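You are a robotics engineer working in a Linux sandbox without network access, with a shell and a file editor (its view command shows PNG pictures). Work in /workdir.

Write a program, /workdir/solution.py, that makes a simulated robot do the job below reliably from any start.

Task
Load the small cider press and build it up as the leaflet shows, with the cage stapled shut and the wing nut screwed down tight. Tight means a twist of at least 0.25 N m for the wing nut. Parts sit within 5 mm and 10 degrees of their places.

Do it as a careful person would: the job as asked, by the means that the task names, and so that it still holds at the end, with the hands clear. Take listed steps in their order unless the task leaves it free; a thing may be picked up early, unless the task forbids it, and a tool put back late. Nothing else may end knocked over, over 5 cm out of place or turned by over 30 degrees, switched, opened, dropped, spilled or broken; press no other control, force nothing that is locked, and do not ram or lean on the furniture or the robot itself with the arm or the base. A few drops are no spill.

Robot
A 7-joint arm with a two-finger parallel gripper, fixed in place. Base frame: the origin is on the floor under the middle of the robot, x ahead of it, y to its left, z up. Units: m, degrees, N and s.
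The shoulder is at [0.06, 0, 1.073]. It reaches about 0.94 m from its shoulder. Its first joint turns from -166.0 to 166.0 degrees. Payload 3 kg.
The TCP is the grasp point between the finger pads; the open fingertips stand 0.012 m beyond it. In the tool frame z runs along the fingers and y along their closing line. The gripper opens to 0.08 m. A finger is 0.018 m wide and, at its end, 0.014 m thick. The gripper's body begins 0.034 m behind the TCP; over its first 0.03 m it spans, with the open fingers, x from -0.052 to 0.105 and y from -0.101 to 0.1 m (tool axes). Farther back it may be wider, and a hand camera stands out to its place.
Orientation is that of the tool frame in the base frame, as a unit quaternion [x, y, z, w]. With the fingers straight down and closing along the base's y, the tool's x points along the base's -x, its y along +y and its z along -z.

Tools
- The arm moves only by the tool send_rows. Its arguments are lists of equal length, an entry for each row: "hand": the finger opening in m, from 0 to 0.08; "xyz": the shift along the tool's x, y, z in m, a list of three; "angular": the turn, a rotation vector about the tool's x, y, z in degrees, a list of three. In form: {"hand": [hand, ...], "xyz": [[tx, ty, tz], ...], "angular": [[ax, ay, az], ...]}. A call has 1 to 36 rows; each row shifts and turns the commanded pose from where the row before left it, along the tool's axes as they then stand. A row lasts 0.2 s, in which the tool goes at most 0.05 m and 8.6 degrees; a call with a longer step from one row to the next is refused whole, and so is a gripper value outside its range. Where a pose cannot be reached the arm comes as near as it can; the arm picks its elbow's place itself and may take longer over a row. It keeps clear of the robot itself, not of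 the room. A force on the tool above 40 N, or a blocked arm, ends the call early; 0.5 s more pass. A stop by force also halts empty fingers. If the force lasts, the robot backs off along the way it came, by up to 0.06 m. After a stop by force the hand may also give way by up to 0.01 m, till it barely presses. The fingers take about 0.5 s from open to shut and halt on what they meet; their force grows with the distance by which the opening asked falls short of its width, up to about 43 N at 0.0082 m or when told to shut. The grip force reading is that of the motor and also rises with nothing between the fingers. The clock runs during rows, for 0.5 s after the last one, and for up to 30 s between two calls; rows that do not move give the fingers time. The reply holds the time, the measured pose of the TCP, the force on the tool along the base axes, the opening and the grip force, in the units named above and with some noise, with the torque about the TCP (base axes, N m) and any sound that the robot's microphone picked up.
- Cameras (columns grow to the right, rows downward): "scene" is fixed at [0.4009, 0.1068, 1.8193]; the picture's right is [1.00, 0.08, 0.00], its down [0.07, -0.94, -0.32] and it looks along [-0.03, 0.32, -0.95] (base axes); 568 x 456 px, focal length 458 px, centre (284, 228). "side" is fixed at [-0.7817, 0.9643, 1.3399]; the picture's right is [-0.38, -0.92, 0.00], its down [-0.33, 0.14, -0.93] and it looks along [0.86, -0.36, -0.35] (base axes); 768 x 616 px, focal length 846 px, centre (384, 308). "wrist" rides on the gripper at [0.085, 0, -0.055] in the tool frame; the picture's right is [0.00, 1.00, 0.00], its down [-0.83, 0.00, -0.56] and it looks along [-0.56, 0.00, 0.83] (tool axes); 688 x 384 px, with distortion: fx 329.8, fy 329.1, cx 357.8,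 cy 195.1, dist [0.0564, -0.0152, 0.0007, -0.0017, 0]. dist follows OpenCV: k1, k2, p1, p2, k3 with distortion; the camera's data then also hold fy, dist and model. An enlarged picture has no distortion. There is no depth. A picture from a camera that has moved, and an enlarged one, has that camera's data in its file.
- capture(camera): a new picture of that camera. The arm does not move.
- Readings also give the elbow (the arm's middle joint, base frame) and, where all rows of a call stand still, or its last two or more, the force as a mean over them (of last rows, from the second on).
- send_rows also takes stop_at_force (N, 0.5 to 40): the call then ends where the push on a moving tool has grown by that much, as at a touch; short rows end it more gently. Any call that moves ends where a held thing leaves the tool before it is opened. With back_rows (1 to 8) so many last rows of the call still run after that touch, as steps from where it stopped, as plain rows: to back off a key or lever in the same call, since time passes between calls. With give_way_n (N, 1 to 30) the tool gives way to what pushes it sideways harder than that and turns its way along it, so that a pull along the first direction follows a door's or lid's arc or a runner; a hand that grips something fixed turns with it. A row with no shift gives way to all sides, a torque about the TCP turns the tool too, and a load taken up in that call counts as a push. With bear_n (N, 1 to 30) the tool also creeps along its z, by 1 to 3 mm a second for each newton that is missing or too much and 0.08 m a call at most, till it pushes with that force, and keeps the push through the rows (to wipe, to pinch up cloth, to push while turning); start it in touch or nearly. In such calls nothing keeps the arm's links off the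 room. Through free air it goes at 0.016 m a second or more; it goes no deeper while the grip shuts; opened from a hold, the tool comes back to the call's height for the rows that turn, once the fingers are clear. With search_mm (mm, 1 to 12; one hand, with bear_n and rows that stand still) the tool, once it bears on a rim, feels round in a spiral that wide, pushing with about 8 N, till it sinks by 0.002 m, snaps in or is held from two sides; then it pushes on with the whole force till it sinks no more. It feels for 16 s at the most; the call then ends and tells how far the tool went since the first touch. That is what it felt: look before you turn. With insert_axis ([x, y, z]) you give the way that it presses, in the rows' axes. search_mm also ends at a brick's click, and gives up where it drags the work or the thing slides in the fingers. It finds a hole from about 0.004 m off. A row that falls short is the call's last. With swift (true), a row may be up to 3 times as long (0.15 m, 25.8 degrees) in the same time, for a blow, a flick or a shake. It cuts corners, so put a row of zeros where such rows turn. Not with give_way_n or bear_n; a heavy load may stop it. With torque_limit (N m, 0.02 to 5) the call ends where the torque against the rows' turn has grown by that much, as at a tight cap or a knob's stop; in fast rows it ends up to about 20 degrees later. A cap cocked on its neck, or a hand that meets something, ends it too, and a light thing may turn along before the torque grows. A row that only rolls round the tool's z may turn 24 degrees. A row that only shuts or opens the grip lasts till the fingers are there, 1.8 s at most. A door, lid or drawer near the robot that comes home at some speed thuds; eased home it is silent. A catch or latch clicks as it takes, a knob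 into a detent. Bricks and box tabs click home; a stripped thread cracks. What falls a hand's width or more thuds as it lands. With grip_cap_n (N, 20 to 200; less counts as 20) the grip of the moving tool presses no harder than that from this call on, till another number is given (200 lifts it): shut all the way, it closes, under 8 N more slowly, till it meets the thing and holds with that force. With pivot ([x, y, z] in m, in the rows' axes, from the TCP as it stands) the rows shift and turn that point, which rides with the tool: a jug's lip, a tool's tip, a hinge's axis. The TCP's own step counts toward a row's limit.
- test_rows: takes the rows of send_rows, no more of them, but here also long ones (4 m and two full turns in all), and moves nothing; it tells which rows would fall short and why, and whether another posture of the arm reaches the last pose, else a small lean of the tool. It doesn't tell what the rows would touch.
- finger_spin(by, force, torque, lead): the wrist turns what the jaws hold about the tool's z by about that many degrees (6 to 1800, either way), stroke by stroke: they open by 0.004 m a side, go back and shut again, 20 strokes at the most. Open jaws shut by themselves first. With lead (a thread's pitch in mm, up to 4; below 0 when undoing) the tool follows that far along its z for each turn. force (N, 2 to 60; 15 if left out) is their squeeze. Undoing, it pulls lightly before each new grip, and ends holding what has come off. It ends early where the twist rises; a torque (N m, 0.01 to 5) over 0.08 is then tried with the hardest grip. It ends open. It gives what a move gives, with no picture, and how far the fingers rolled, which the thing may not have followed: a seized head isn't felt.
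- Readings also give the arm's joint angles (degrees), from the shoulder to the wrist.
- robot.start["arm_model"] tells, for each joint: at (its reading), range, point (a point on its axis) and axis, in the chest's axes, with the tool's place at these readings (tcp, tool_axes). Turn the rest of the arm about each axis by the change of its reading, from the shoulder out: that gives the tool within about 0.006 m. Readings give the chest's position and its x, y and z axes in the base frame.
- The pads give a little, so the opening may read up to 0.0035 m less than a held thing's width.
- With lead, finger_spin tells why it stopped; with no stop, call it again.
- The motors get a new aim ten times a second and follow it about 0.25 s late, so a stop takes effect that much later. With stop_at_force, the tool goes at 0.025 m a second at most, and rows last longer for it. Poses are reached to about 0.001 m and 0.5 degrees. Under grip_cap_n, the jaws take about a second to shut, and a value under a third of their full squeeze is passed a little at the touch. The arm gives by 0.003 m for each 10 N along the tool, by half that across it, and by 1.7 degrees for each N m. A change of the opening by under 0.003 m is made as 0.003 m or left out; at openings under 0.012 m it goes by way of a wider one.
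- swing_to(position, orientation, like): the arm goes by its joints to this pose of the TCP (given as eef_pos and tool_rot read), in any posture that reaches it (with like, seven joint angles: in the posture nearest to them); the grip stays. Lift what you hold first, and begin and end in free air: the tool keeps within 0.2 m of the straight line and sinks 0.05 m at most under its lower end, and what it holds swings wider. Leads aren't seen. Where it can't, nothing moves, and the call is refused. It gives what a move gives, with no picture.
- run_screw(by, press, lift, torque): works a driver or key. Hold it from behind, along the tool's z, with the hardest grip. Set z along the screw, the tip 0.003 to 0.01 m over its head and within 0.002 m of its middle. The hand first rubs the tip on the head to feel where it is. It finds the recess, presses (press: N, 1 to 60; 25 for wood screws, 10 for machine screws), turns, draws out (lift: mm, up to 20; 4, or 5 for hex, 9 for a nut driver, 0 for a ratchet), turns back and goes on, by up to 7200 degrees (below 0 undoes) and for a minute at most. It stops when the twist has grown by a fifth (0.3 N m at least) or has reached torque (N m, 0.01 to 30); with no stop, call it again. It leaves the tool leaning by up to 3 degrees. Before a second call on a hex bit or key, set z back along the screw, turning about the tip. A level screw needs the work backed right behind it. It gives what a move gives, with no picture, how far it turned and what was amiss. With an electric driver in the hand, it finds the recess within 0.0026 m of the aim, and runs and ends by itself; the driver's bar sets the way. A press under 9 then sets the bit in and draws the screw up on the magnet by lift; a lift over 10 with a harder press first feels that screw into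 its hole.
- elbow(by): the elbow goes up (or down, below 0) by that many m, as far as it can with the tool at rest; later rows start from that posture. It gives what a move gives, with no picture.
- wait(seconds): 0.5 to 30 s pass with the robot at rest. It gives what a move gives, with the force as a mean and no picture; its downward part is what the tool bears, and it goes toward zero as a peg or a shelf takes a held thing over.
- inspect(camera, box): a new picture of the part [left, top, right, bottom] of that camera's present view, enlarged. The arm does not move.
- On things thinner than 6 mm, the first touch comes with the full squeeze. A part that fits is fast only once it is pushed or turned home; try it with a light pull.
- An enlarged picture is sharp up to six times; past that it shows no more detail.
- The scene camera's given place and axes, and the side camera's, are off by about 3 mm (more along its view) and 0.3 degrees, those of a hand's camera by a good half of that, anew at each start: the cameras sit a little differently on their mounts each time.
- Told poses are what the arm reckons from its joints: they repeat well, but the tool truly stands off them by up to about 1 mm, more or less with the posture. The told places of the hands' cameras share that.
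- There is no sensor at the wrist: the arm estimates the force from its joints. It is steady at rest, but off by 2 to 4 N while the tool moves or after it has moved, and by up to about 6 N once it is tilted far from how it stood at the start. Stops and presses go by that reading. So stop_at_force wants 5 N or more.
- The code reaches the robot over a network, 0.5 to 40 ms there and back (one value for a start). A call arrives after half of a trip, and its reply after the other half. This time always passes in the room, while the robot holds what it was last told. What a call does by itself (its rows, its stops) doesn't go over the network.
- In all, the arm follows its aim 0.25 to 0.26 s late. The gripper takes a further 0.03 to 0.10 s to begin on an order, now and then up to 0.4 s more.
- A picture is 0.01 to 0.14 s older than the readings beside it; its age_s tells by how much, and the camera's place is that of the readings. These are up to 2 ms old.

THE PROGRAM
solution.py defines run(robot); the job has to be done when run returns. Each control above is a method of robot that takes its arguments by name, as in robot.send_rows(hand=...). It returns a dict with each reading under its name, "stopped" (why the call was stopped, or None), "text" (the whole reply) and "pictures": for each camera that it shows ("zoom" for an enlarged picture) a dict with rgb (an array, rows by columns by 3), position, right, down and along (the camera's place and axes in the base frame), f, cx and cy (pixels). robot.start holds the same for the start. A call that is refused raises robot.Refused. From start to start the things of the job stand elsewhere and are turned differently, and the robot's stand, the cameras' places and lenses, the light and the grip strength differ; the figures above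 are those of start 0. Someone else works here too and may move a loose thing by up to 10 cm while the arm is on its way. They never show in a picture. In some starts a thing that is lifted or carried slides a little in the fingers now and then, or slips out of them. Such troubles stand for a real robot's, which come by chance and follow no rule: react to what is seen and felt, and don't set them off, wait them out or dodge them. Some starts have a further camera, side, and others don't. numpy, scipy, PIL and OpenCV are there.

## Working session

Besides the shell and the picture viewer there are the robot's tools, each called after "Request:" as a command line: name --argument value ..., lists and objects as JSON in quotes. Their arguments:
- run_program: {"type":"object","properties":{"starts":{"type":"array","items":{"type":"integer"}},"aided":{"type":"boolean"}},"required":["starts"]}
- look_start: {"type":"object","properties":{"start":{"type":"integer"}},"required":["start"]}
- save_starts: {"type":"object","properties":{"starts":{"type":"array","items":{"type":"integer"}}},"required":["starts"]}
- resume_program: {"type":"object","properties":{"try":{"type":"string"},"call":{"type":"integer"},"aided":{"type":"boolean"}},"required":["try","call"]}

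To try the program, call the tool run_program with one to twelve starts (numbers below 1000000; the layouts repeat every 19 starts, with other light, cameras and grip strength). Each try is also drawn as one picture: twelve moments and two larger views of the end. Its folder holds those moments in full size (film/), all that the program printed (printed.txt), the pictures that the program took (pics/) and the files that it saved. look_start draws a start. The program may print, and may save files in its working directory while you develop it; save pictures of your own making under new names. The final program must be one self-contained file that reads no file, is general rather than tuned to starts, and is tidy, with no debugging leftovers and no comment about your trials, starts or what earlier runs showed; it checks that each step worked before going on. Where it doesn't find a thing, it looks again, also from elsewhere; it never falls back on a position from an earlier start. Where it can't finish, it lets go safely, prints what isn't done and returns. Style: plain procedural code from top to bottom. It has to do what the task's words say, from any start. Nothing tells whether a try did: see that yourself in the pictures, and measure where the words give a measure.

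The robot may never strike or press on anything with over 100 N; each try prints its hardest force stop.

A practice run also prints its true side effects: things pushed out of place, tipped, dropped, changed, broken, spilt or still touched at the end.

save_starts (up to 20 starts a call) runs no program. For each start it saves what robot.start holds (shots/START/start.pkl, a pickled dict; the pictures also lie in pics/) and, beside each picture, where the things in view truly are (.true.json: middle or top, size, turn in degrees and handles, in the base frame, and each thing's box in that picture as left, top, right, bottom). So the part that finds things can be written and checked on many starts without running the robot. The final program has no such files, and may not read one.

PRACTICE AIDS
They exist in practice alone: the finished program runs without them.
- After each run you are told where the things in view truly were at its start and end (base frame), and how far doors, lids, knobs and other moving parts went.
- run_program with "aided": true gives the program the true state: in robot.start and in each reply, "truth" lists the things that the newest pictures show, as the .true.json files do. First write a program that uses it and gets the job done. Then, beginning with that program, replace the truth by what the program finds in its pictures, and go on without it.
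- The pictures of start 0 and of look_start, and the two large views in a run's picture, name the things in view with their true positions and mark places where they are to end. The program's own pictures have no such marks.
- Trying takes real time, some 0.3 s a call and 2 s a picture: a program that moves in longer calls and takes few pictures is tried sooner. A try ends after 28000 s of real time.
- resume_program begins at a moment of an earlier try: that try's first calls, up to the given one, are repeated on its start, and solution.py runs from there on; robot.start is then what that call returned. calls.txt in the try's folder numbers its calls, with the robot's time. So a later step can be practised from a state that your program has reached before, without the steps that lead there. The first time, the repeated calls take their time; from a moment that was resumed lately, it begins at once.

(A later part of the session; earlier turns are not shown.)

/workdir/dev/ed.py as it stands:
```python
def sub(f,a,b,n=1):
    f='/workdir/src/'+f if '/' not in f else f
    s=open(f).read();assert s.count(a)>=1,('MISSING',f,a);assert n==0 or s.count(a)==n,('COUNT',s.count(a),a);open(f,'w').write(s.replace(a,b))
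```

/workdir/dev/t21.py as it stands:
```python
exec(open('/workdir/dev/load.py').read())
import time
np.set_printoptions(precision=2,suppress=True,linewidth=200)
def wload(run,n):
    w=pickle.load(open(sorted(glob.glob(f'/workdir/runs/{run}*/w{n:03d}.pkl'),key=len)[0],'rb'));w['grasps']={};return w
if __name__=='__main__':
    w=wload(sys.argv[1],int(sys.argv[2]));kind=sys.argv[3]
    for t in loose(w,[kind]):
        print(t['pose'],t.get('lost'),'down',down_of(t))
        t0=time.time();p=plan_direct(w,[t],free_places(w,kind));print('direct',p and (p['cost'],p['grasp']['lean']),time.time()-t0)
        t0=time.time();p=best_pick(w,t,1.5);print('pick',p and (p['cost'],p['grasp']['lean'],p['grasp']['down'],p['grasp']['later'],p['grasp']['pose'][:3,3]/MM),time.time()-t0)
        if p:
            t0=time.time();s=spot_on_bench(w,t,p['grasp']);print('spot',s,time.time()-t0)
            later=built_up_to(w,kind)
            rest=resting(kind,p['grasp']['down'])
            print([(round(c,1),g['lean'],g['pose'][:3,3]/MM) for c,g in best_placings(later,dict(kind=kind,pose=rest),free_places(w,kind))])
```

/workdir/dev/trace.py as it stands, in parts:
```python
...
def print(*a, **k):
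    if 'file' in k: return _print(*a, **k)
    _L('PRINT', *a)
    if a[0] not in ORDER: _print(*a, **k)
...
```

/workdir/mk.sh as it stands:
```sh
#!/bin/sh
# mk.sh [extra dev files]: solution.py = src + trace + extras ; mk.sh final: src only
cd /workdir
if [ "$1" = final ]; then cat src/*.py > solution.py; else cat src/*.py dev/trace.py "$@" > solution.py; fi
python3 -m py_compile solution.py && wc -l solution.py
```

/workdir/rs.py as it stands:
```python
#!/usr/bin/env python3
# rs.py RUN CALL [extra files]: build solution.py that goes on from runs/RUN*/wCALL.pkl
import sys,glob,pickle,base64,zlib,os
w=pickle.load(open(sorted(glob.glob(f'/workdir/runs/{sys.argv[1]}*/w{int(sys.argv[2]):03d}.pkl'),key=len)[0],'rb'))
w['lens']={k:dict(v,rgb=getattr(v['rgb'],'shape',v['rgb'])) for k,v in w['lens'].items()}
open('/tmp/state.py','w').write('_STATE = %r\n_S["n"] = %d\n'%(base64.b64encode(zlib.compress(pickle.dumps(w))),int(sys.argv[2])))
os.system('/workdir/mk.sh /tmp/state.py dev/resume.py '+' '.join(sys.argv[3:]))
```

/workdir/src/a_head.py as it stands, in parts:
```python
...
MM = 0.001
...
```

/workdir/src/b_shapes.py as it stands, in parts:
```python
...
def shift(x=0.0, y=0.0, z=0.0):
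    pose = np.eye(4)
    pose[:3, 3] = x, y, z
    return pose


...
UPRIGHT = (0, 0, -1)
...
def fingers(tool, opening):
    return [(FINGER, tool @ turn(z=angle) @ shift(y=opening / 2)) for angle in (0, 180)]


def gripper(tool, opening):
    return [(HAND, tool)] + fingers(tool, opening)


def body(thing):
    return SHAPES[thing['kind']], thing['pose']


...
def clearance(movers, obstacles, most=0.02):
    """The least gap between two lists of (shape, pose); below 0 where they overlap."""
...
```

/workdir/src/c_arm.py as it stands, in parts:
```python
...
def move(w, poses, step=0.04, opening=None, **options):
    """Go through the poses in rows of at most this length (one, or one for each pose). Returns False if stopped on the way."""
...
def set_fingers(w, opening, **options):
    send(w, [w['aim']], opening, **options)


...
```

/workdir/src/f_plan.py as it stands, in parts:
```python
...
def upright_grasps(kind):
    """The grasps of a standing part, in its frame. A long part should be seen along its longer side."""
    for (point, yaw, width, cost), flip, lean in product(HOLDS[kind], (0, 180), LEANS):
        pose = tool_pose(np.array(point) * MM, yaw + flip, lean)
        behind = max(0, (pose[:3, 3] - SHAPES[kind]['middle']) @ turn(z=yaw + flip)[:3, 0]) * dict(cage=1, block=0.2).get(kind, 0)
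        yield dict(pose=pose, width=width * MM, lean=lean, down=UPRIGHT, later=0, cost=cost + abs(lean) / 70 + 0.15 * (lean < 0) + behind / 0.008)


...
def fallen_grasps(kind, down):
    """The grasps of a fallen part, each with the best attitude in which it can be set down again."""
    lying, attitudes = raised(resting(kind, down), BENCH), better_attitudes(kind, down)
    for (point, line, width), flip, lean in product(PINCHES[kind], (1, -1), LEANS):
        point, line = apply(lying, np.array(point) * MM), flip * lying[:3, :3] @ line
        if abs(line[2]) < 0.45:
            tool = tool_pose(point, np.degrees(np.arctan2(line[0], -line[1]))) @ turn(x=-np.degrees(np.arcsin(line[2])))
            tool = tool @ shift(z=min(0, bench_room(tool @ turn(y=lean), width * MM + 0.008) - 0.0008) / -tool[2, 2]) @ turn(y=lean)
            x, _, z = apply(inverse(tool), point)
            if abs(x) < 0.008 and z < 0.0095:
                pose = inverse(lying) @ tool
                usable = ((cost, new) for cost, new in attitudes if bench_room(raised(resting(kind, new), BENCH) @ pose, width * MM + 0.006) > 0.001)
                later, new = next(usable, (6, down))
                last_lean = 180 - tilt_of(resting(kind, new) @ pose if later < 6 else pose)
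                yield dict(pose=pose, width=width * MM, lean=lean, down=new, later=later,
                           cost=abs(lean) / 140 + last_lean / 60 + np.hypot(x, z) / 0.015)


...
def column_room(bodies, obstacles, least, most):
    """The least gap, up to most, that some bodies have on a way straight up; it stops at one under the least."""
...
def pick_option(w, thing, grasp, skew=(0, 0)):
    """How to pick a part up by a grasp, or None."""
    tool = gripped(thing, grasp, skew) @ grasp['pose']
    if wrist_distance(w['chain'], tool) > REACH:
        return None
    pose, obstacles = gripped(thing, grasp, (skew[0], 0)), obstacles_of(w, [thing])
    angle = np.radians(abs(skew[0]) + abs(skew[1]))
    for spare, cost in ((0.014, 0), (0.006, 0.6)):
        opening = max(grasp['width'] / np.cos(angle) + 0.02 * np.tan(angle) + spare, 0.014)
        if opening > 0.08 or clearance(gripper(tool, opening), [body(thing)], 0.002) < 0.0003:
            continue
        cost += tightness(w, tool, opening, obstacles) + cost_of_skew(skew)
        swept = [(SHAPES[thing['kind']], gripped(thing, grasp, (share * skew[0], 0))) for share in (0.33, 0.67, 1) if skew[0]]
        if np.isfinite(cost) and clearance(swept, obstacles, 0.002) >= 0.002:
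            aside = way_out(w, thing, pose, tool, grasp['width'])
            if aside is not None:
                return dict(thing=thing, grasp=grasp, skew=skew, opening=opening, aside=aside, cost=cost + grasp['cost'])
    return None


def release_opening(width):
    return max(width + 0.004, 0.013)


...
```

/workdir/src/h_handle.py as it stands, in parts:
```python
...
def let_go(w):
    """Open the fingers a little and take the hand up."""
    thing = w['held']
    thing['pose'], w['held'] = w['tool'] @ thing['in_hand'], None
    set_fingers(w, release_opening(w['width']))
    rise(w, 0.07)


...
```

View /workdir/a.png

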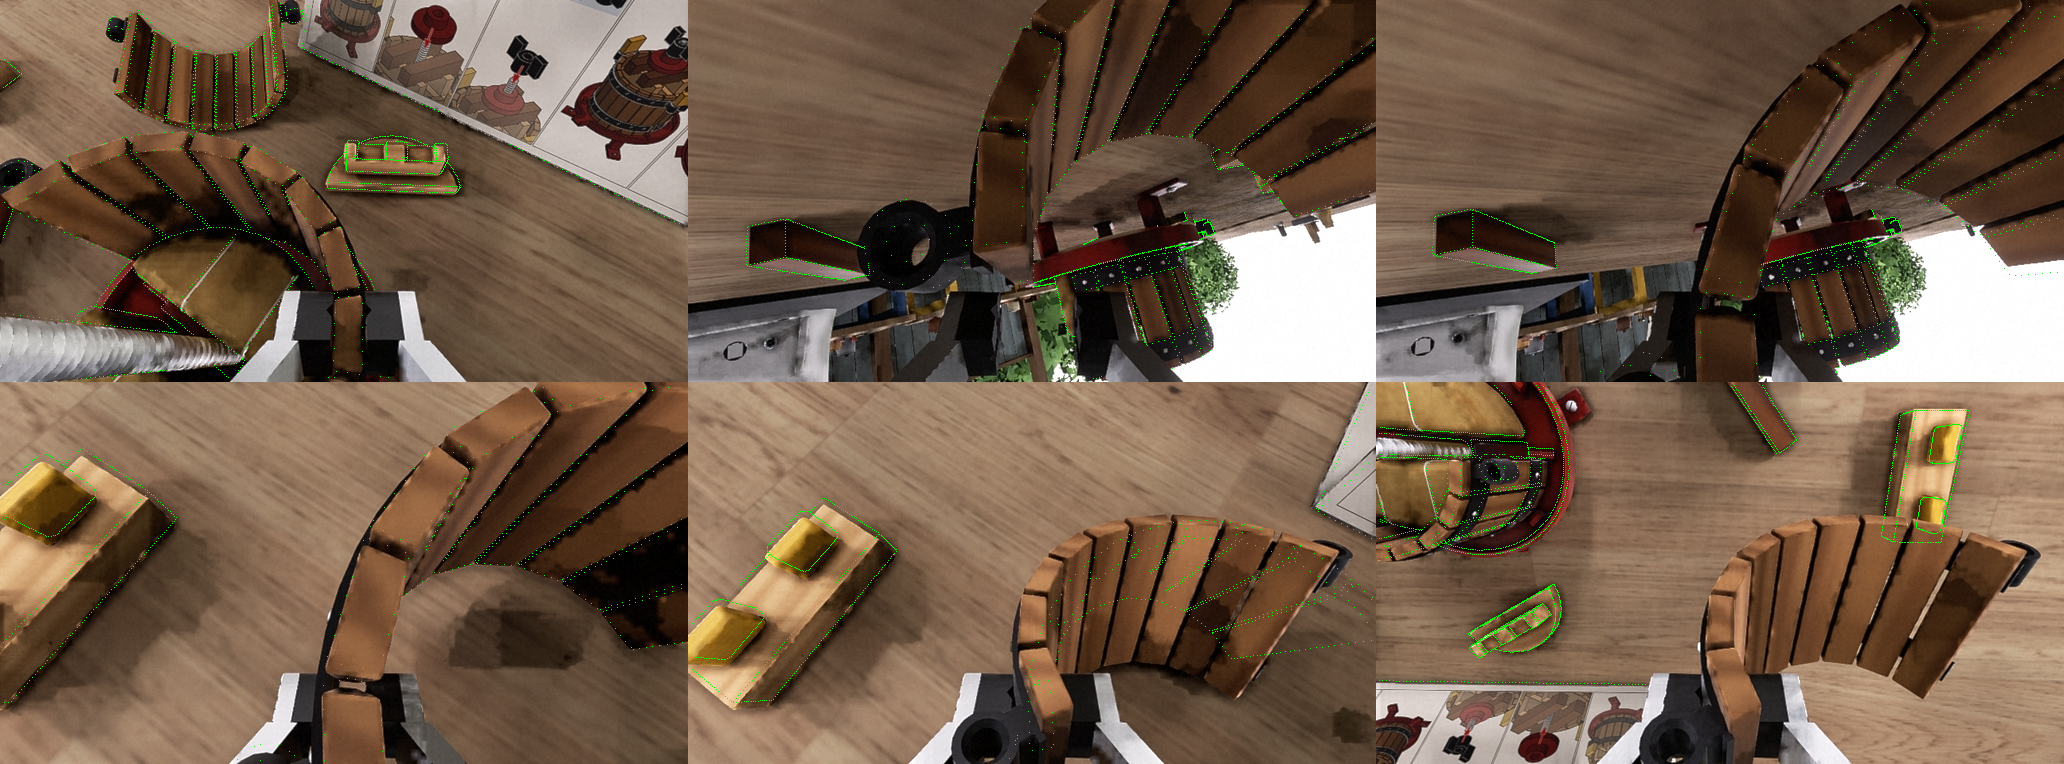

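```bash
cd /workdir && python3 - <<'E'
import sys; sys.path.insert(0,'/workdir/dev')
from ed import sub
sub('h_handle.py','''    """Open the fingers a little and take the hand up."""
    thing = w['held']
    thing['pose'], w['held'] = w['tool'] @ thing['in_hand'], None
    set_fingers(w, release_opening(w['width']))
''','''    """Open the fingers a little and take the hand up, first drawing it back if some of the part lies above the fingers."""
    thing = w['held']
    thing['pose'], w['held'] = w['tool'] @ thing['in_hand'], None
    set_fingers(w, release_opening(w['width']))
    if thing['grasp']['righting']:
        ways = [w['aim'] @ shift(z=-back) for back in (0, 0.01, 0.02, 0.03, 0.045)]
        clear = [tool for tool in ways if column_room(gripper(tool, w['opening'] + 0.002), [body(thing)], 0.001, 0.001) >= 0.001]
        move(w, (clear + ways[-1:])[:1], 0.005, stop_at_force=12)
''')
sub('h_handle.py',"    if thing['grasp']['righting']:\n","    if thing['grasp']['later'] is not None:\n")
sub('h_handle.py',"    if thing['grasp']['later'] is not None:\n","    if thing['grasp']['pinch']:\n")
sub('f_plan.py',"yield dict(pose=pose, width=width * MM, lean=lean, down=UPRIGHT, later=0, cost=cost + abs(lean) / 70 + 0.15 * (lean < 0) + behind / 0.008)",
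"yield dict(pose=pose, width=width * MM, lean=lean, pinch=False, down=UPRIGHT, later=0,\n                   cost=cost + abs(lean) / 70 + 0.15 * (lean < 0) + behind / 0.008)")
sub('f_plan.py',"yield dict(pose=pose, width=width * MM, lean=lean, down=new, later=later,","yield dict(pose=pose, width=width * MM, lean=lean, pinch=True, down=new, later=later,")
sub('f_plan.py',"""        if opening > 0.08 or clearance(gripper(tool, opening), [body(thing)], 0.002) < 0.0003:
            continue
""","""        if opening > 0.08 or clearance(gripper(tool, opening), [body(thing)], 0.002) < 0.0003:
            continue
        if grasp['pinch'] and column_room(gripper(tool, opening), [body(thing)], 0.001, 0.001) < 0.001:
            continue
""")
E
export OMP_NUM_THREADS=1 OPENBLAS_NUM_THREADS=1; python3 dev/t21.py 032_start24 79 cage | grep "^pick\|^direct"; python3 dev/t21.py 029 299 block | grep "^pick\|^direct\|^\[("; python3 dev/t21.py 028 242 staple | grep "^pick\|^direct"; ./rs.py 032_start24 76
```

```text
direct (np.float64(2.6821318045426823), 60) 3.041114568710327
pick (np.float64(0.0), 0, (0, 0, -1), 0, array([ 0. , 61.2, 86. ])) 0.014875650405883789
direct None 1.939560890197754
pick (np.float64(1.3862081888718387), -38, (0, 0, -1), 0, array([-59.58,  13.98,  38.  ])) 0.1009221076965332
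direct None 1.5352163314819336
pick (np.float64(3.627211797190971), -31, (0, 1, 0), 2, array([ -6.34, -39.  ,  10.  ])) 0.12460494041442871
[(np.float64(1.4), -31, array([  0. , -39. ,  19.5])), (np.float64(1.6), -24, array([  0. , -39. ,  19.5])), (np.float64(1.8), -17, array([  0. , -39. ,  19.5])), (np.float64(1.9), -9, array([  0. , -39. ,  19.5]))]
direct (np.float64(2.203311897270838), 9) 0.19980835914611816
pick (np.float64(8.0476438450212), 9, array([1., 0., 0.]), 6, array([-9.5, -0. , 15. ])) 0.0565485954284668
1972 solution.py
```

```bash
cd /workdir && for f in runs/0[23]*/log.txt; do awk -v f=$f '/== pick/{p=$0} /left the tool/{s=$0; getline; print f, substr(p,index(p,"pick"),36), substr(s,index(s,"stopped"),18), $4, $5, substr($0,index($0," z "),9)}' $f; done | sed 's/runs.//; s/.log.txt//'; grep -c "== pick" runs/02[1-37]*/log.txt runs/032*/log.txt | awk -F: '{s+=$2} END {print s, "picks"}'; grep -h "hold v" runs/02[237]*/log.txt runs/03[02]*/log.txt | python3 -c "
import sys,re
for l in sys.stdin:
    m=re.findall(r'\[([^\]]*)\]',l)
    a=[abs(float(x)) for x in m[1].split()];b=[abs(float(x)) for x in m[2].split()]
    if max(a)>3 or max(b)>4.5: print(l.strip())
"
```

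```text
022_start1 pick bundle [0.62, 0.015, 0.771] at  stopped in row 4:  31 rows  z 116.2 
022_start1 pick block [0.026, 0.58, 0.75] at [  stopped in row 17: 28 rows  z 260.2 
023_start6 pick board [0.217, 0.636, 0.758] at  stopped in row 7:  7 rows  z 63.0 F
023_start8 pick nut [0.561, -0.422, 0.755] at [ stopped in row 16: 22 rows  z 231.1 
027_start19 pick block [0.463, 0.234, 0.75] at [ stopped in row 4:  22 rows  z 98.2 F
027_start29 pick staple [0.176, 0.595, 0.767] at stopped in row 4:  23 rows  z 108.1 
028_start29 pick block [0.629, 0.156, 0.75] at [ stopped in row 10: 19 rows  z 208.1 
032_start24 pick cage [0.075, 0.587, 0.786] at [ stopped in row 4:  18 rows  z 190.8 
278 picks
[222 426s] hold v56 True [-4.   0.1  2. ] [ 0.3 -0.2  0.2] 0.94 w 0.0175
[301 596s] hold v65 True [ 0.7  0.1 13.3] [-0.1  2.  -0.4] 0.84 w 0.027
[385 769s] hold v83 True [-1.2  0.2 -1.1] [ 0.6  4.6 -0.6] 0.9 w 0.0281
[252 504s] hold v64 True [ 0.5 -0.   0.6] [-0.1 -5.4  0.6] 0.98 w 0.017
[243 529s] hold v59 True [-12.8   0.2  -1. ] [ -0.2 -27.3   0.1] 0.64 w 0.0181
[268 564s] hold v65 True [0.3 0.6 0.3] [ 0.1 -5.4  0.2] 0.91 w 0.0173
[287 596s] hold v70 True [2.4 0.2 7.4] [ 0.4  0.6 -0.8] 0.97 w 0.0175
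[247 436s] hold v57 True [-4.4  1.1  0.8] [ 1.2  2.2 -4.8] 0.82 w 0.0166
[63 188s] hold v13 True [1.  0.3 1.2] [ 0.3 -5.2  1.1] 0.75 w 0.0452
[88 244s] hold v17 True [-1.2  0.8  3.9] [-0.2  1.4  1.8] 0.79 w 0.0096
```

Request:
resume_program --try "032_start24" --call 76

```text
start 24: the program ran to its end; ended at 735 s after 392 calls; force stops 0; side effects: none; picture: runs/034_start24/film.png
truly, at the start (base frame, m): pulp bundle middle [0.146, 0.365, 0.771], turned 172.0 degrees; cage half middle [0.075, 0.587, 0.786], turned 30.0 degrees; cage staple middle [-0.133, 0.478, 0.767], turned 2.0 degrees; half-moon board middle [0.252, 0.677, 0.758], turned 32.0 degrees; press block middle [0.021, 0.447, 0.75], turned -140.0 degrees; pulp bundle middle [0.611, 0.338, 0.771], turned 4.0 degrees; cage half middle [0.421, 0.592, 0.786], turned 17.0 degrees; cage staple middle [-0.135, 0.534, 0.767], turned 2.0 degrees; half-moon board middle [0.479, 0.479, 0.758], turned 164.0 degrees; press block middle [0.408, 0.359, 0.75], turned 18.0 degrees; pressure plate middle [0.676, 0.618, 0.75], turned 118.0 degrees; wing nut middle [0.609, 0.471, 0.755], turned -45.0 degrees
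truly, at the end (base frame, m): pulp bundle middle [0.251, 0.469, 0.815], turned 180.0 degrees; cage half middle [0.251, 0.465, 0.83], turned 180.0 degrees; cage staple middle [0.175, 0.5, 0.871], turned -1.0 degrees; half-moon board middle [0.25, 0.533, 0.864], turned 0.0 degrees; press block middle [0.27, 0.502, 0.888], turned -178.0 degrees; pulp bundle middle [0.251, 0.53, 0.815], turned 1.0 degrees; cage half middle [0.251, 0.535, 0.83], turned 0.0 degrees; cage staple middle [0.327, 0.5, 0.871], turned 0.0 degrees; half-moon board middle [0.252, 0.469, 0.864], turned 180.0 degrees; press block middle [0.232, 0.502, 0.888], turned 2.0 degrees; pressure plate middle [0.251, 0.501, 0.908], turned 106.0 degrees; wing nut middle [0.25, 0.5, 0.934], turned -18.0 degrees; leaflet middle [0.303, 0.852, 0.873], turned 2.0 degrees
```

```bash
cd /workdir && ./mk.sh
```

```text
1958 solution.py
```

Request:
run_program --starts '[42,46,50,53,54,55,56,39,49,32]'

```text
start 42: the program ran to its end; ended at 687 s after 395 calls; force stops 0; side effects: none; picture: runs/035_start42/film.png
truly, at the start (base frame, m): pulp bundle middle [0.036, 0.595, 0.771], turned 132.0 degrees; cage half middle [0.337, 0.651, 0.786], turned 148.0 degrees; cage staple middle [0.163, 0.577, 0.767], turned -25.0 degrees; half-moon board middle [0.449, 0.558, 0.758], turned 62.0 degrees; press block middle [0.209, 0.454, 0.75], turned -78.0 degrees; pulp bundle middle [0.328, 0.292, 0.771], turned 115.0 degrees; cage half middle [0.596, 0.353, 0.786], turned 127.0 degrees; cage staple middle [0.187, 0.628, 0.767], turned -25.0 degrees; half-moon board middle [0.639, 0.017, 0.758], turned -154.0 degrees; press block middle [0.481, 0.167, 0.75], turned 177.0 degrees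; pressure plate middle [0.748, 0.075, 0.75], turned 44.0 degrees; wing nut middle [0.713, 0.234, 0.755], turned 108.0 degrees
truly, at the end (base frame, m): pulp bundle middle [0.402, 0.402, 0.815], turned 135.0 degrees; cage half middle [0.4, 0.399, 0.83], turned 134.0 degrees; cage staple middle [0.372, 0.478, 0.871], turned -44.0 degrees; half-moon board middle [0.449, 0.558, 0.758], turned 62.0 degrees; press block middle [0.209, 0.454, 0.75], turned -78.0 degrees; pulp bundle middle [0.445, 0.446, 0.815], turned -46.0 degrees; cage half middle [0.449, 0.448, 0.83], turned -45.0 degrees; cage staple middle [0.478, 0.369, 0.871], turned -44.0 degrees; half-moon board middle [0.403, 0.401, 0.864], turned 135.0 degrees; press block middle [0.481, 0.167, 0.75], turned 177.0 degrees; pressure plate middle [0.748, 0.075, 0.75], turned 44.0 degrees; wing nut middle [0.713, 0.234, 0.755], turned 108.0 degrees; leaflet middle [0.624, 0.7, 0.873], turned -44.0 degrees; staple block middle [0.175, 0.602, 0.753], turned -25.0 degrees
Not done: a board is not in its place. Still to be fitted: board, block, plate, nut.

start 46: the program ran to its end; ended at 700 s after 442 calls; force stops 0; side effects: none; picture: runs/035_start46/film.png
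truly, at the start (base frame, m): pulp bundle middle [0.629, 0.229, 0.771], turned -38.0 degrees; cage half middle [0.852, 0.171, 0.786], turned 34.0 degrees; cage staple middle [0.74, 0.297, 0.767], turned -65.0 degrees; half-moon board middle [0.856, -0.005, 0.758], turned 39.0 degrees; press block middle [0.778, 0.439, 0.75], turned -146.0 degrees; pulp bundle middle [0.547, 0.037, 0.771], turned 107.0 degrees; cage half middle [0.713, -0.401, 0.786], turned -84.0 degrees; cage staple middle [0.791, 0.321, 0.767], turned -65.0 degrees; half-moon board middle [0.919, -0.215, 0.758], turned -171.0 degrees; press block middle [0.671, -0.149, 0.75], turned -84.0 degrees; pressure plate middle [0.565, -0.218, 0.75], turned 153.0 degrees; wing nut middle [0.562, -0.423, 0.755], turned 52.0 degrees
truly, at the end (base frame, m): pulp bundle middle [0.732, 0.001, 0.815], turned -90.0 degrees; cage half middle [0.665, -0.001, 0.83], turned 90.0 degrees; cage staple middle [0.701, 0.075, 0.871], turned -88.0 degrees; half-moon board middle [0.669, 0.001, 0.864], turned 90.0 degrees; press block middle [0.702, 0.018, 0.888], turned -90.0 degrees; pulp bundle middle [0.668, -0.001, 0.815], turned 89.0 degrees; cage half middle [0.736, 0.0, 0.83], turned -90.0 degrees; cage staple middle [0.7, -0.076, 0.871], turned -89.0 degrees; half-moon board middle [0.733, -0.001, 0.864], turned -90.0 degrees; press block middle [0.701, -0.019, 0.888], turned -91.0 degrees; pressure plate middle [0.7, 0.0, 0.908], turned 151.0 degrees; wing nut middle [0.7, 0.0, 0.934], turned 76.0 degrees; leaflet middle [1.058, 0.059, 0.873], turned -91.0 degrees; staple block middle [0.765, 0.309, 0.753], turned -65.0 degrees
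The press is built up and the wing nut is tight.

start 50: the program ran to its end; ended at 587 s after 446 calls; force stops 0; side effects: none; picture: runs/035_start50/film.png
truly, at the start (base frame, m): pulp bundle middle [0.246, 0.452, 0.771], turned 155.0 degrees; cage half middle [0.342, 0.731, 0.786], turned -149.0 degrees; cage staple middle [0.111, 0.734, 0.767], turned -7.0 degrees; half-moon board middle [0.409, 0.616, 0.758], turned 134.0 degrees; press block middle [0.155, 0.53, 0.75], turned -61.0 degrees; pulp bundle middle [0.505, 0.288, 0.771], turned 97.0 degrees; cage half middle [0.714, 0.392, 0.786], turned 96.0 degrees; cage staple middle [0.118, 0.789, 0.767], turned -7.0 degrees; half-moon board middle [0.744, 0.101, 0.758], turned -152.0 degrees; press block middle [0.569, 0.339, 0.75], turned 41.0 degrees; pressure plate middle [0.577, 0.101, 0.75], turned -138.0 degrees; wing nut middle [0.624, 0.21, 0.755], turned -88.0 degrees
truly, at the end (base frame, m): pulp bundle middle [0.402, 0.474, 0.815], turned 135.0 degrees; cage half middle [0.448, 0.519, 0.83], turned -45.0 degrees; cage staple middle [0.478, 0.441, 0.871], turned 134.0 degrees; half-moon board middle [0.245, 0.631, 0.758], turned 154.0 degrees; press block middle [0.155, 0.53, 0.75], turned -61.0 degrees; pulp bundle middle [0.447, 0.517, 0.815], turned -45.0 degrees; cage half middle [0.4, 0.47, 0.83], turned 135.0 degrees; cage staple middle [0.37, 0.548, 0.871], turned -45.0 degrees; half-moon board middle [0.402, 0.473, 0.864], turned 135.0 degrees; press block middle [0.569, 0.339, 0.75], turned 41.0 degrees; pressure plate middle [0.577, 0.101, 0.75], turned -138.0 degrees; wing nut middle [0.624, 0.21, 0.755], turned -88.0 degrees; staple block middle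 [0.115, 0.762, 0.753], turned -7.0 degrees
Not done: a board is not in its place. Still to be fitted: board, block, plate, nut.

start 53: the program ran to its end; ended at 163 s after 104 calls; force stops 0; side effects: none; picture: runs/035_start53/film.png
truly, at the start (base frame, m): pulp bundle middle [0.165, 0.557, 0.771], turned 38.0 degrees; cage half middle [0.335, 0.6, 0.786], turned -140.0 degrees; cage staple middle [0.14, 0.67, 0.767], turned -15.0 degrees; half-moon board middle [0.401, 0.528, 0.758], turned -139.0 degrees; press block middle [0.012, 0.635, 0.75], turned -66.0 degrees; pulp bundle middle [0.43, 0.219, 0.771], turned 100.0 degrees; cage half middle [0.547, 0.362, 0.786], turned 61.0 degrees; cage staple middle [0.154, 0.724, 0.767], turned -15.0 degrees; half-moon board middle [0.568, 0.17, 0.758], turned 52.0 degrees; press block middle [0.63, 0.05, 0.75], turned 25.0 degrees; pressure plate middle [0.808, 0.202, 0.75], turned 64.0 degrees; wing nut middle [0.682, 0.211, 0.755], turned 163.0 degrees; staple block middle [0.147, 0.697, 0.753], turned -15.0 degrees
truly, at the end (base frame, m): pulp bundle middle [0.412, 0.411, 0.815], turned -45.0 degrees; cage half middle [0.335, 0.6, 0.786], turned -140.0 degrees; cage staple middle [0.14, 0.67, 0.767], turned -15.0 degrees; half-moon board middle [0.401, 0.528, 0.758], turned -139.0 degrees; press block middle [0.012, 0.635, 0.75], turned -66.0 degrees; pulp bundle middle [0.459, 0.238, 0.763], turned 73.0 degrees; cage half middle [0.547, 0.362, 0.786], turned 61.0 degrees; cage staple middle [0.154, 0.724, 0.767], turned -15.0 degrees; half-moon board middle [0.568, 0.17, 0.758], turned 52.0 degrees; press block middle [0.63, 0.05, 0.75], turned 25.0 degrees; pressure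 plate middle [0.808, 0.202, 0.75], turned 64.0 degrees; wing nut middle [0.682, 0.211, 0.755], turned 163.0 degrees
Not done: no bundle can be reached. Still to be fitted: bundle, cage, staple, board, block, plate, nut.

start 54: the program ran to its end; ended at 600 s after 430 calls; force stops 0; side effects: none; picture: runs/035_start54/film.png
truly, at the start (base frame, m): pulp bundle middle [0.198, 0.59, 0.771], turned 139.0 degrees; cage half middle [0.524, 0.667, 0.786], turned 146.0 degrees; cage staple middle [0.161, 0.693, 0.767], turned -42.0 degrees; half-moon board middle [0.343, 0.77, 0.758], turned -78.0 degrees; press block middle [0.152, 0.832, 0.75], turned -77.0 degrees; pulp bundle middle [0.39, 0.389, 0.771], turned -30.0 degrees; cage half middle [0.738, 0.444, 0.786], turned 95.0 degrees; cage staple middle [0.199, 0.734, 0.767], turned -42.0 degrees; half-moon board middle [0.634, 0.35, 0.758], turned -37.0 degrees; press block middle [0.79, 0.24, 0.75], turned -20.0 degrees; pressure plate middle [0.547, 0.214, 0.75], turned -73.0 degrees; wing nut middle [0.701, 0.219, 0.755], turned -45.0 degrees
truly, at the end (base frame, m): pulp bundle middle [0.472, 0.473, 0.815], turned 136.0 degrees; cage half middle [0.519, 0.519, 0.83], turned -45.0 degrees; cage staple middle [0.44, 0.549, 0.871], turned -44.0 degrees; half-moon board middle [0.279, 0.56, 0.758], turned -78.0 degrees; press block middle [0.152, 0.832, 0.75], turned -77.0 degrees; pulp bundle middle [0.517, 0.517, 0.815], turned -44.0 degrees; cage half middle [0.47, 0.47, 0.83], turned 135.0 degrees; cage staple middle [0.548, 0.44, 0.871], turned -46.0 degrees; half-moon board middle [0.472, 0.473, 0.864], turned 135.0 degrees; press block middle [0.79, 0.24, 0.75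], turned -20.0 degrees; pressure plate middle [0.547, 0.214, 0.75], turned -73.0 degrees; wing nut middle [0.701, 0.219, 0.755], turned -45.0 degrees; staple block middle [0.18, 0.713, 0.753], turned -42.0 degrees
Not done: a board is not in its place. Still to be fitted: board, block, plate, nut.

start 55: the program ran to its end; ended at 517 s after 326 calls; force stops 0; side effects: none; picture: runs/035_start55/film.png
truly, at the start (base frame, m): pulp bundle middle [0.339, 0.514, 0.771], turned -75.0 degrees; cage half middle [0.508, 0.628, 0.786], turned 79.0 degrees; cage staple middle [0.286, 0.661, 0.767], turned -28.0 degrees; half-moon board middle [0.157, 0.747, 0.758], turned 71.0 degrees; press block middle [0.212, 0.609, 0.75], turned 37.0 degrees; pulp bundle middle [0.691, 0.255, 0.771], turned -50.0 degrees; cage half middle [0.897, 0.277, 0.786], turned 36.0 degrees; cage staple middle [0.312, 0.711, 0.767], turned -28.0 degrees; half-moon board middle [0.415, 0.353, 0.758], turned 144.0 degrees; press block middle [0.544, 0.326, 0.75], turned 30.0 degrees; pressure plate middle [0.61, 0.177, 0.75], turned -103.0 degrees; wing nut middle [0.687, 0.431, 0.755], turned 9.0 degrees
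truly, at the end (base frame, m): 
Not done: no plate can be reached. Still to be fitted: plate, nut.

start 56: the program ran to its end; ended at 623 s after 406 calls; force stops 0; side effects: none; picture: runs/035_start56/film.png
truly, at the start (base frame, m): pulp bundle middle [0.266, 0.686, 0.771], turned 64.0 degrees; cage half middle [0.483, 0.685, 0.786], turned -100.0 degrees; cage staple middle [0.116, 0.696, 0.767], turned -45.0 degrees; half-moon board middle [0.27, 0.526, 0.758], turned -7.0 degrees; press block middle [0.263, 0.796, 0.75], turned 128.0 degrees; pulp bundle middle [0.449, 0.364, 0.771], turned 98.0 degrees; cage half middle [0.762, 0.349, 0.786], turned -176.0 degrees; cage staple middle [0.155, 0.736, 0.767], turned -45.0 degrees; half-moon board middle [0.564, 0.295, 0.758], turned 50.0 degrees; press block middle [0.37, 0.321, 0.75], turned -150.0 degrees; pressure plate middle [0.704, 0.135, 0.75], turned -47.0 degrees; wing nut middle [0.507, 0.205, 0.755], turned 139.0 degrees
truly, at the end (base frame, m): pulp bundle middle [0.481, 0.552, 0.815], turned -45.0 degrees; cage half middle [0.483, 0.556, 0.83], turned -45.0 degrees; cage staple middle [0.405, 0.585, 0.871], turned -44.0 degrees; half-moon board middle [0.482, 0.554, 0.864], turned -45.0 degrees; press block middle [0.473, 0.518, 0.888], turned 136.0 degrees; pulp bundle middle [0.438, 0.508, 0.815], turned 135.0 degrees; cage half middle [0.434, 0.506, 0.83], turned 135.0 degrees; cage staple middle [0.512, 0.478, 0.871], turned -43.0 degrees; half-moon board middle [0.438, 0.509, 0.864], turned 135.0 degrees; press block middle [0.447, 0.544, 0.888], turned -44.0 degrees; pressure plate middle [0.459, 0.53, 0.908], turned -43.0 degrees; wing nut middle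 [0.459, 0.53, 0.934], turned 128.0 degrees; leaflet middle [0.681, 0.806, 0.873], turned -42.0 degrees
The press is built up and the wing nut is tight.

start 39: the program ran to its end; ended at 632 s after 395 calls; force stops 0; side effects: none; picture: runs/035_start39/film.png
truly, at the start (base frame, m): pulp bundle middle [0.225, 0.404, 0.771], turned -103.0 degrees; cage half middle [0.422, 0.578, 0.786], turned -115.0 degrees; cage staple middle [0.242, 0.671, 0.767], turned -34.0 degrees; half-moon board middle [0.19, 0.557, 0.758], turned 147.0 degrees; press block middle [0.024, 0.582, 0.75], turned -25.0 degrees; pulp bundle middle [0.622, 0.013, 0.771], turned 94.0 degrees; cage half middle [0.638, 0.357, 0.786], turned 105.0 degrees; cage staple middle [0.274, 0.717, 0.767], turned -34.0 degrees; half-moon board middle [0.383, 0.268, 0.758], turned 79.0 degrees; press block middle [0.818, 0.196, 0.75], turned 74.0 degrees; pressure plate middle [0.438, 0.121, 0.75], turned 20.0 degrees; wing nut middle [0.546, 0.167, 0.755], turned 75.0 degrees
truly, at the end (base frame, m): pulp bundle middle [0.445, 0.446, 0.815], turned -45.0 degrees; cage half middle [0.448, 0.45, 0.83], turned -45.0 degrees; cage staple middle [0.37, 0.478, 0.871], turned -41.0 degrees; half-moon board middle [0.403, 0.401, 0.864], turned 135.0 degrees; press block middle [0.439, 0.411, 0.888], turned -43.0 degrees; pulp bundle middle [0.403, 0.402, 0.815], turned 135.0 degrees; cage half middle [0.399, 0.399, 0.83], turned 135.0 degrees; cage staple middle [0.478, 0.37, 0.871], turned -42.0 degrees; half-moon board middle [0.446, 0.447, 0.864], turned -45.0 degrees; press block middle [0.411, 0.437, 0.888], turned 137.0 degrees; pressure plate middle [0.425, 0.425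, 0.908], turned 27.0 degrees; wing nut middle [0.424, 0.424, 0.934], turned 86.0 degrees; leaflet middle [0.704, 0.634, 0.873], turned -47.0 degrees; staple block middle [0.258, 0.694, 0.753], turned -34.0 degrees
The press is built up and the wing nut is tight.

start 49: the program ran to its end; ended at 694 s after 448 calls; force stops 0; side effects: none; picture: runs/035_start49/film.png
truly, at the start (base frame, m): pulp bundle middle [0.228, 0.522, 0.771], turned 34.0 degrees; cage half middle [0.36, 0.704, 0.786], turned 137.0 degrees; cage staple middle [0.191, 0.753, 0.767], turned -23.0 degrees; half-moon board middle [0.314, 0.385, 0.758], turned 1.0 degrees; press block middle [0.155, 0.607, 0.75], turned -121.0 degrees; pulp bundle middle [0.626, 0.075, 0.771], turned 147.0 degrees; cage half middle [0.66, 0.435, 0.786], turned 47.0 degrees; cage staple middle [0.213, 0.804, 0.767], turned -23.0 degrees; half-moon board middle [0.536, 0.579, 0.758], turned -77.0 degrees; press block middle [0.511, 0.371, 0.75], turned -172.0 degrees; pressure plate middle [0.772, 0.13, 0.75], turned -50.0 degrees; wing nut middle [0.484, 0.246, 0.755], turned -39.0 degrees
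truly, at the end (base frame, m): pulp bundle middle [0.447, 0.518, 0.815], turned -45.0 degrees; cage half middle [0.399, 0.471, 0.83], turned 135.0 degrees; cage staple middle [0.478, 0.442, 0.871], turned -45.0 degrees; half-moon board middle [0.447, 0.518, 0.864], turned -45.0 degrees; press block middle [0.438, 0.483, 0.888], turned -46.0 degrees; pulp bundle middle [0.403, 0.474, 0.815], turned 135.0 degrees; cage half middle [0.449, 0.52, 0.83], turned -45.0 degrees; cage staple middle [0.371, 0.55, 0.871], turned -45.0 degrees; half-moon board middle [0.402, 0.474, 0.864], turned 135.0 degrees; press block middle [0.411, 0.51, 0.888], turned -46.0 degrees; pressure plate middle [0.425, 0.496, 0.908], turned -44.0 degrees; wing nut middle [0.424, 0.495, 0.934], turned -61.0 degrees; leaflet middle [0.695, 0.719, 0.873], turned -45.0 degrees
The press is built up and the wing nut is tight.

start 32: the program ran to its end; ended at 590 s after 373 calls; force stops 0; side effects: none; picture: runs/035_start32/film.png
truly, at the start (base frame, m): pulp bundle middle [0.187, 0.453, 0.771], turned -153.0 degrees; cage half middle [0.475, 0.581, 0.786], turned 167.0 degrees; cage staple middle [0.209, 0.668, 0.767], turned -28.0 degrees; half-moon board middle [0.265, 0.564, 0.758], turned 82.0 degrees; press block middle [0.039, 0.604, 0.75], turned -94.0 degrees; pulp bundle middle [0.237, 0.384, 0.771], turned 43.0 degrees; cage half middle [0.591, 0.437, 0.786], turned -156.0 degrees; cage staple middle [0.235, 0.718, 0.767], turned -28.0 degrees; half-moon board middle [0.394, 0.282, 0.758], turned 105.0 degrees; press block middle [0.613, 0.206, 0.75], turned -65.0 degrees; pressure plate middle [0.625, 0.034, 0.75], turned 119.0 degrees; wing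 nut middle [0.444, 0.131, 0.755], turned 124.0 degrees
truly, at the end (base frame, m): pulp bundle middle [0.367, 0.437, 0.815], turned 135.0 degrees; cage half middle [0.364, 0.435, 0.83], turned 135.0 degrees; cage staple middle [0.335, 0.514, 0.871], turned -43.0 degrees; half-moon board middle [0.366, 0.438, 0.864], turned 135.0 degrees; press block middle [0.376, 0.475, 0.888], turned -45.0 degrees; pulp bundle middle [0.411, 0.482, 0.815], turned -45.0 degrees; cage half middle [0.412, 0.485, 0.83], turned -45.0 degrees; cage staple middle [0.441, 0.406, 0.871], turned -40.0 degrees; half-moon board middle [0.411, 0.484, 0.864], turned -45.0 degrees; press block middle [0.404, 0.447, 0.888], turned -45.0 degrees; pressure plate middle [0.389, 0.461, 0.908], turned 104.0 degrees; wing nut middle [0.389, 0.46, 0.934], turned 126.0 degrees; leaflet middle [0.662, 0.669, 0.873], turned -45.0 degrees; staple block middle [0.222, 0.693, 0.753], turned -28.0 degrees
The press is built up and the wing nut is tight.
```

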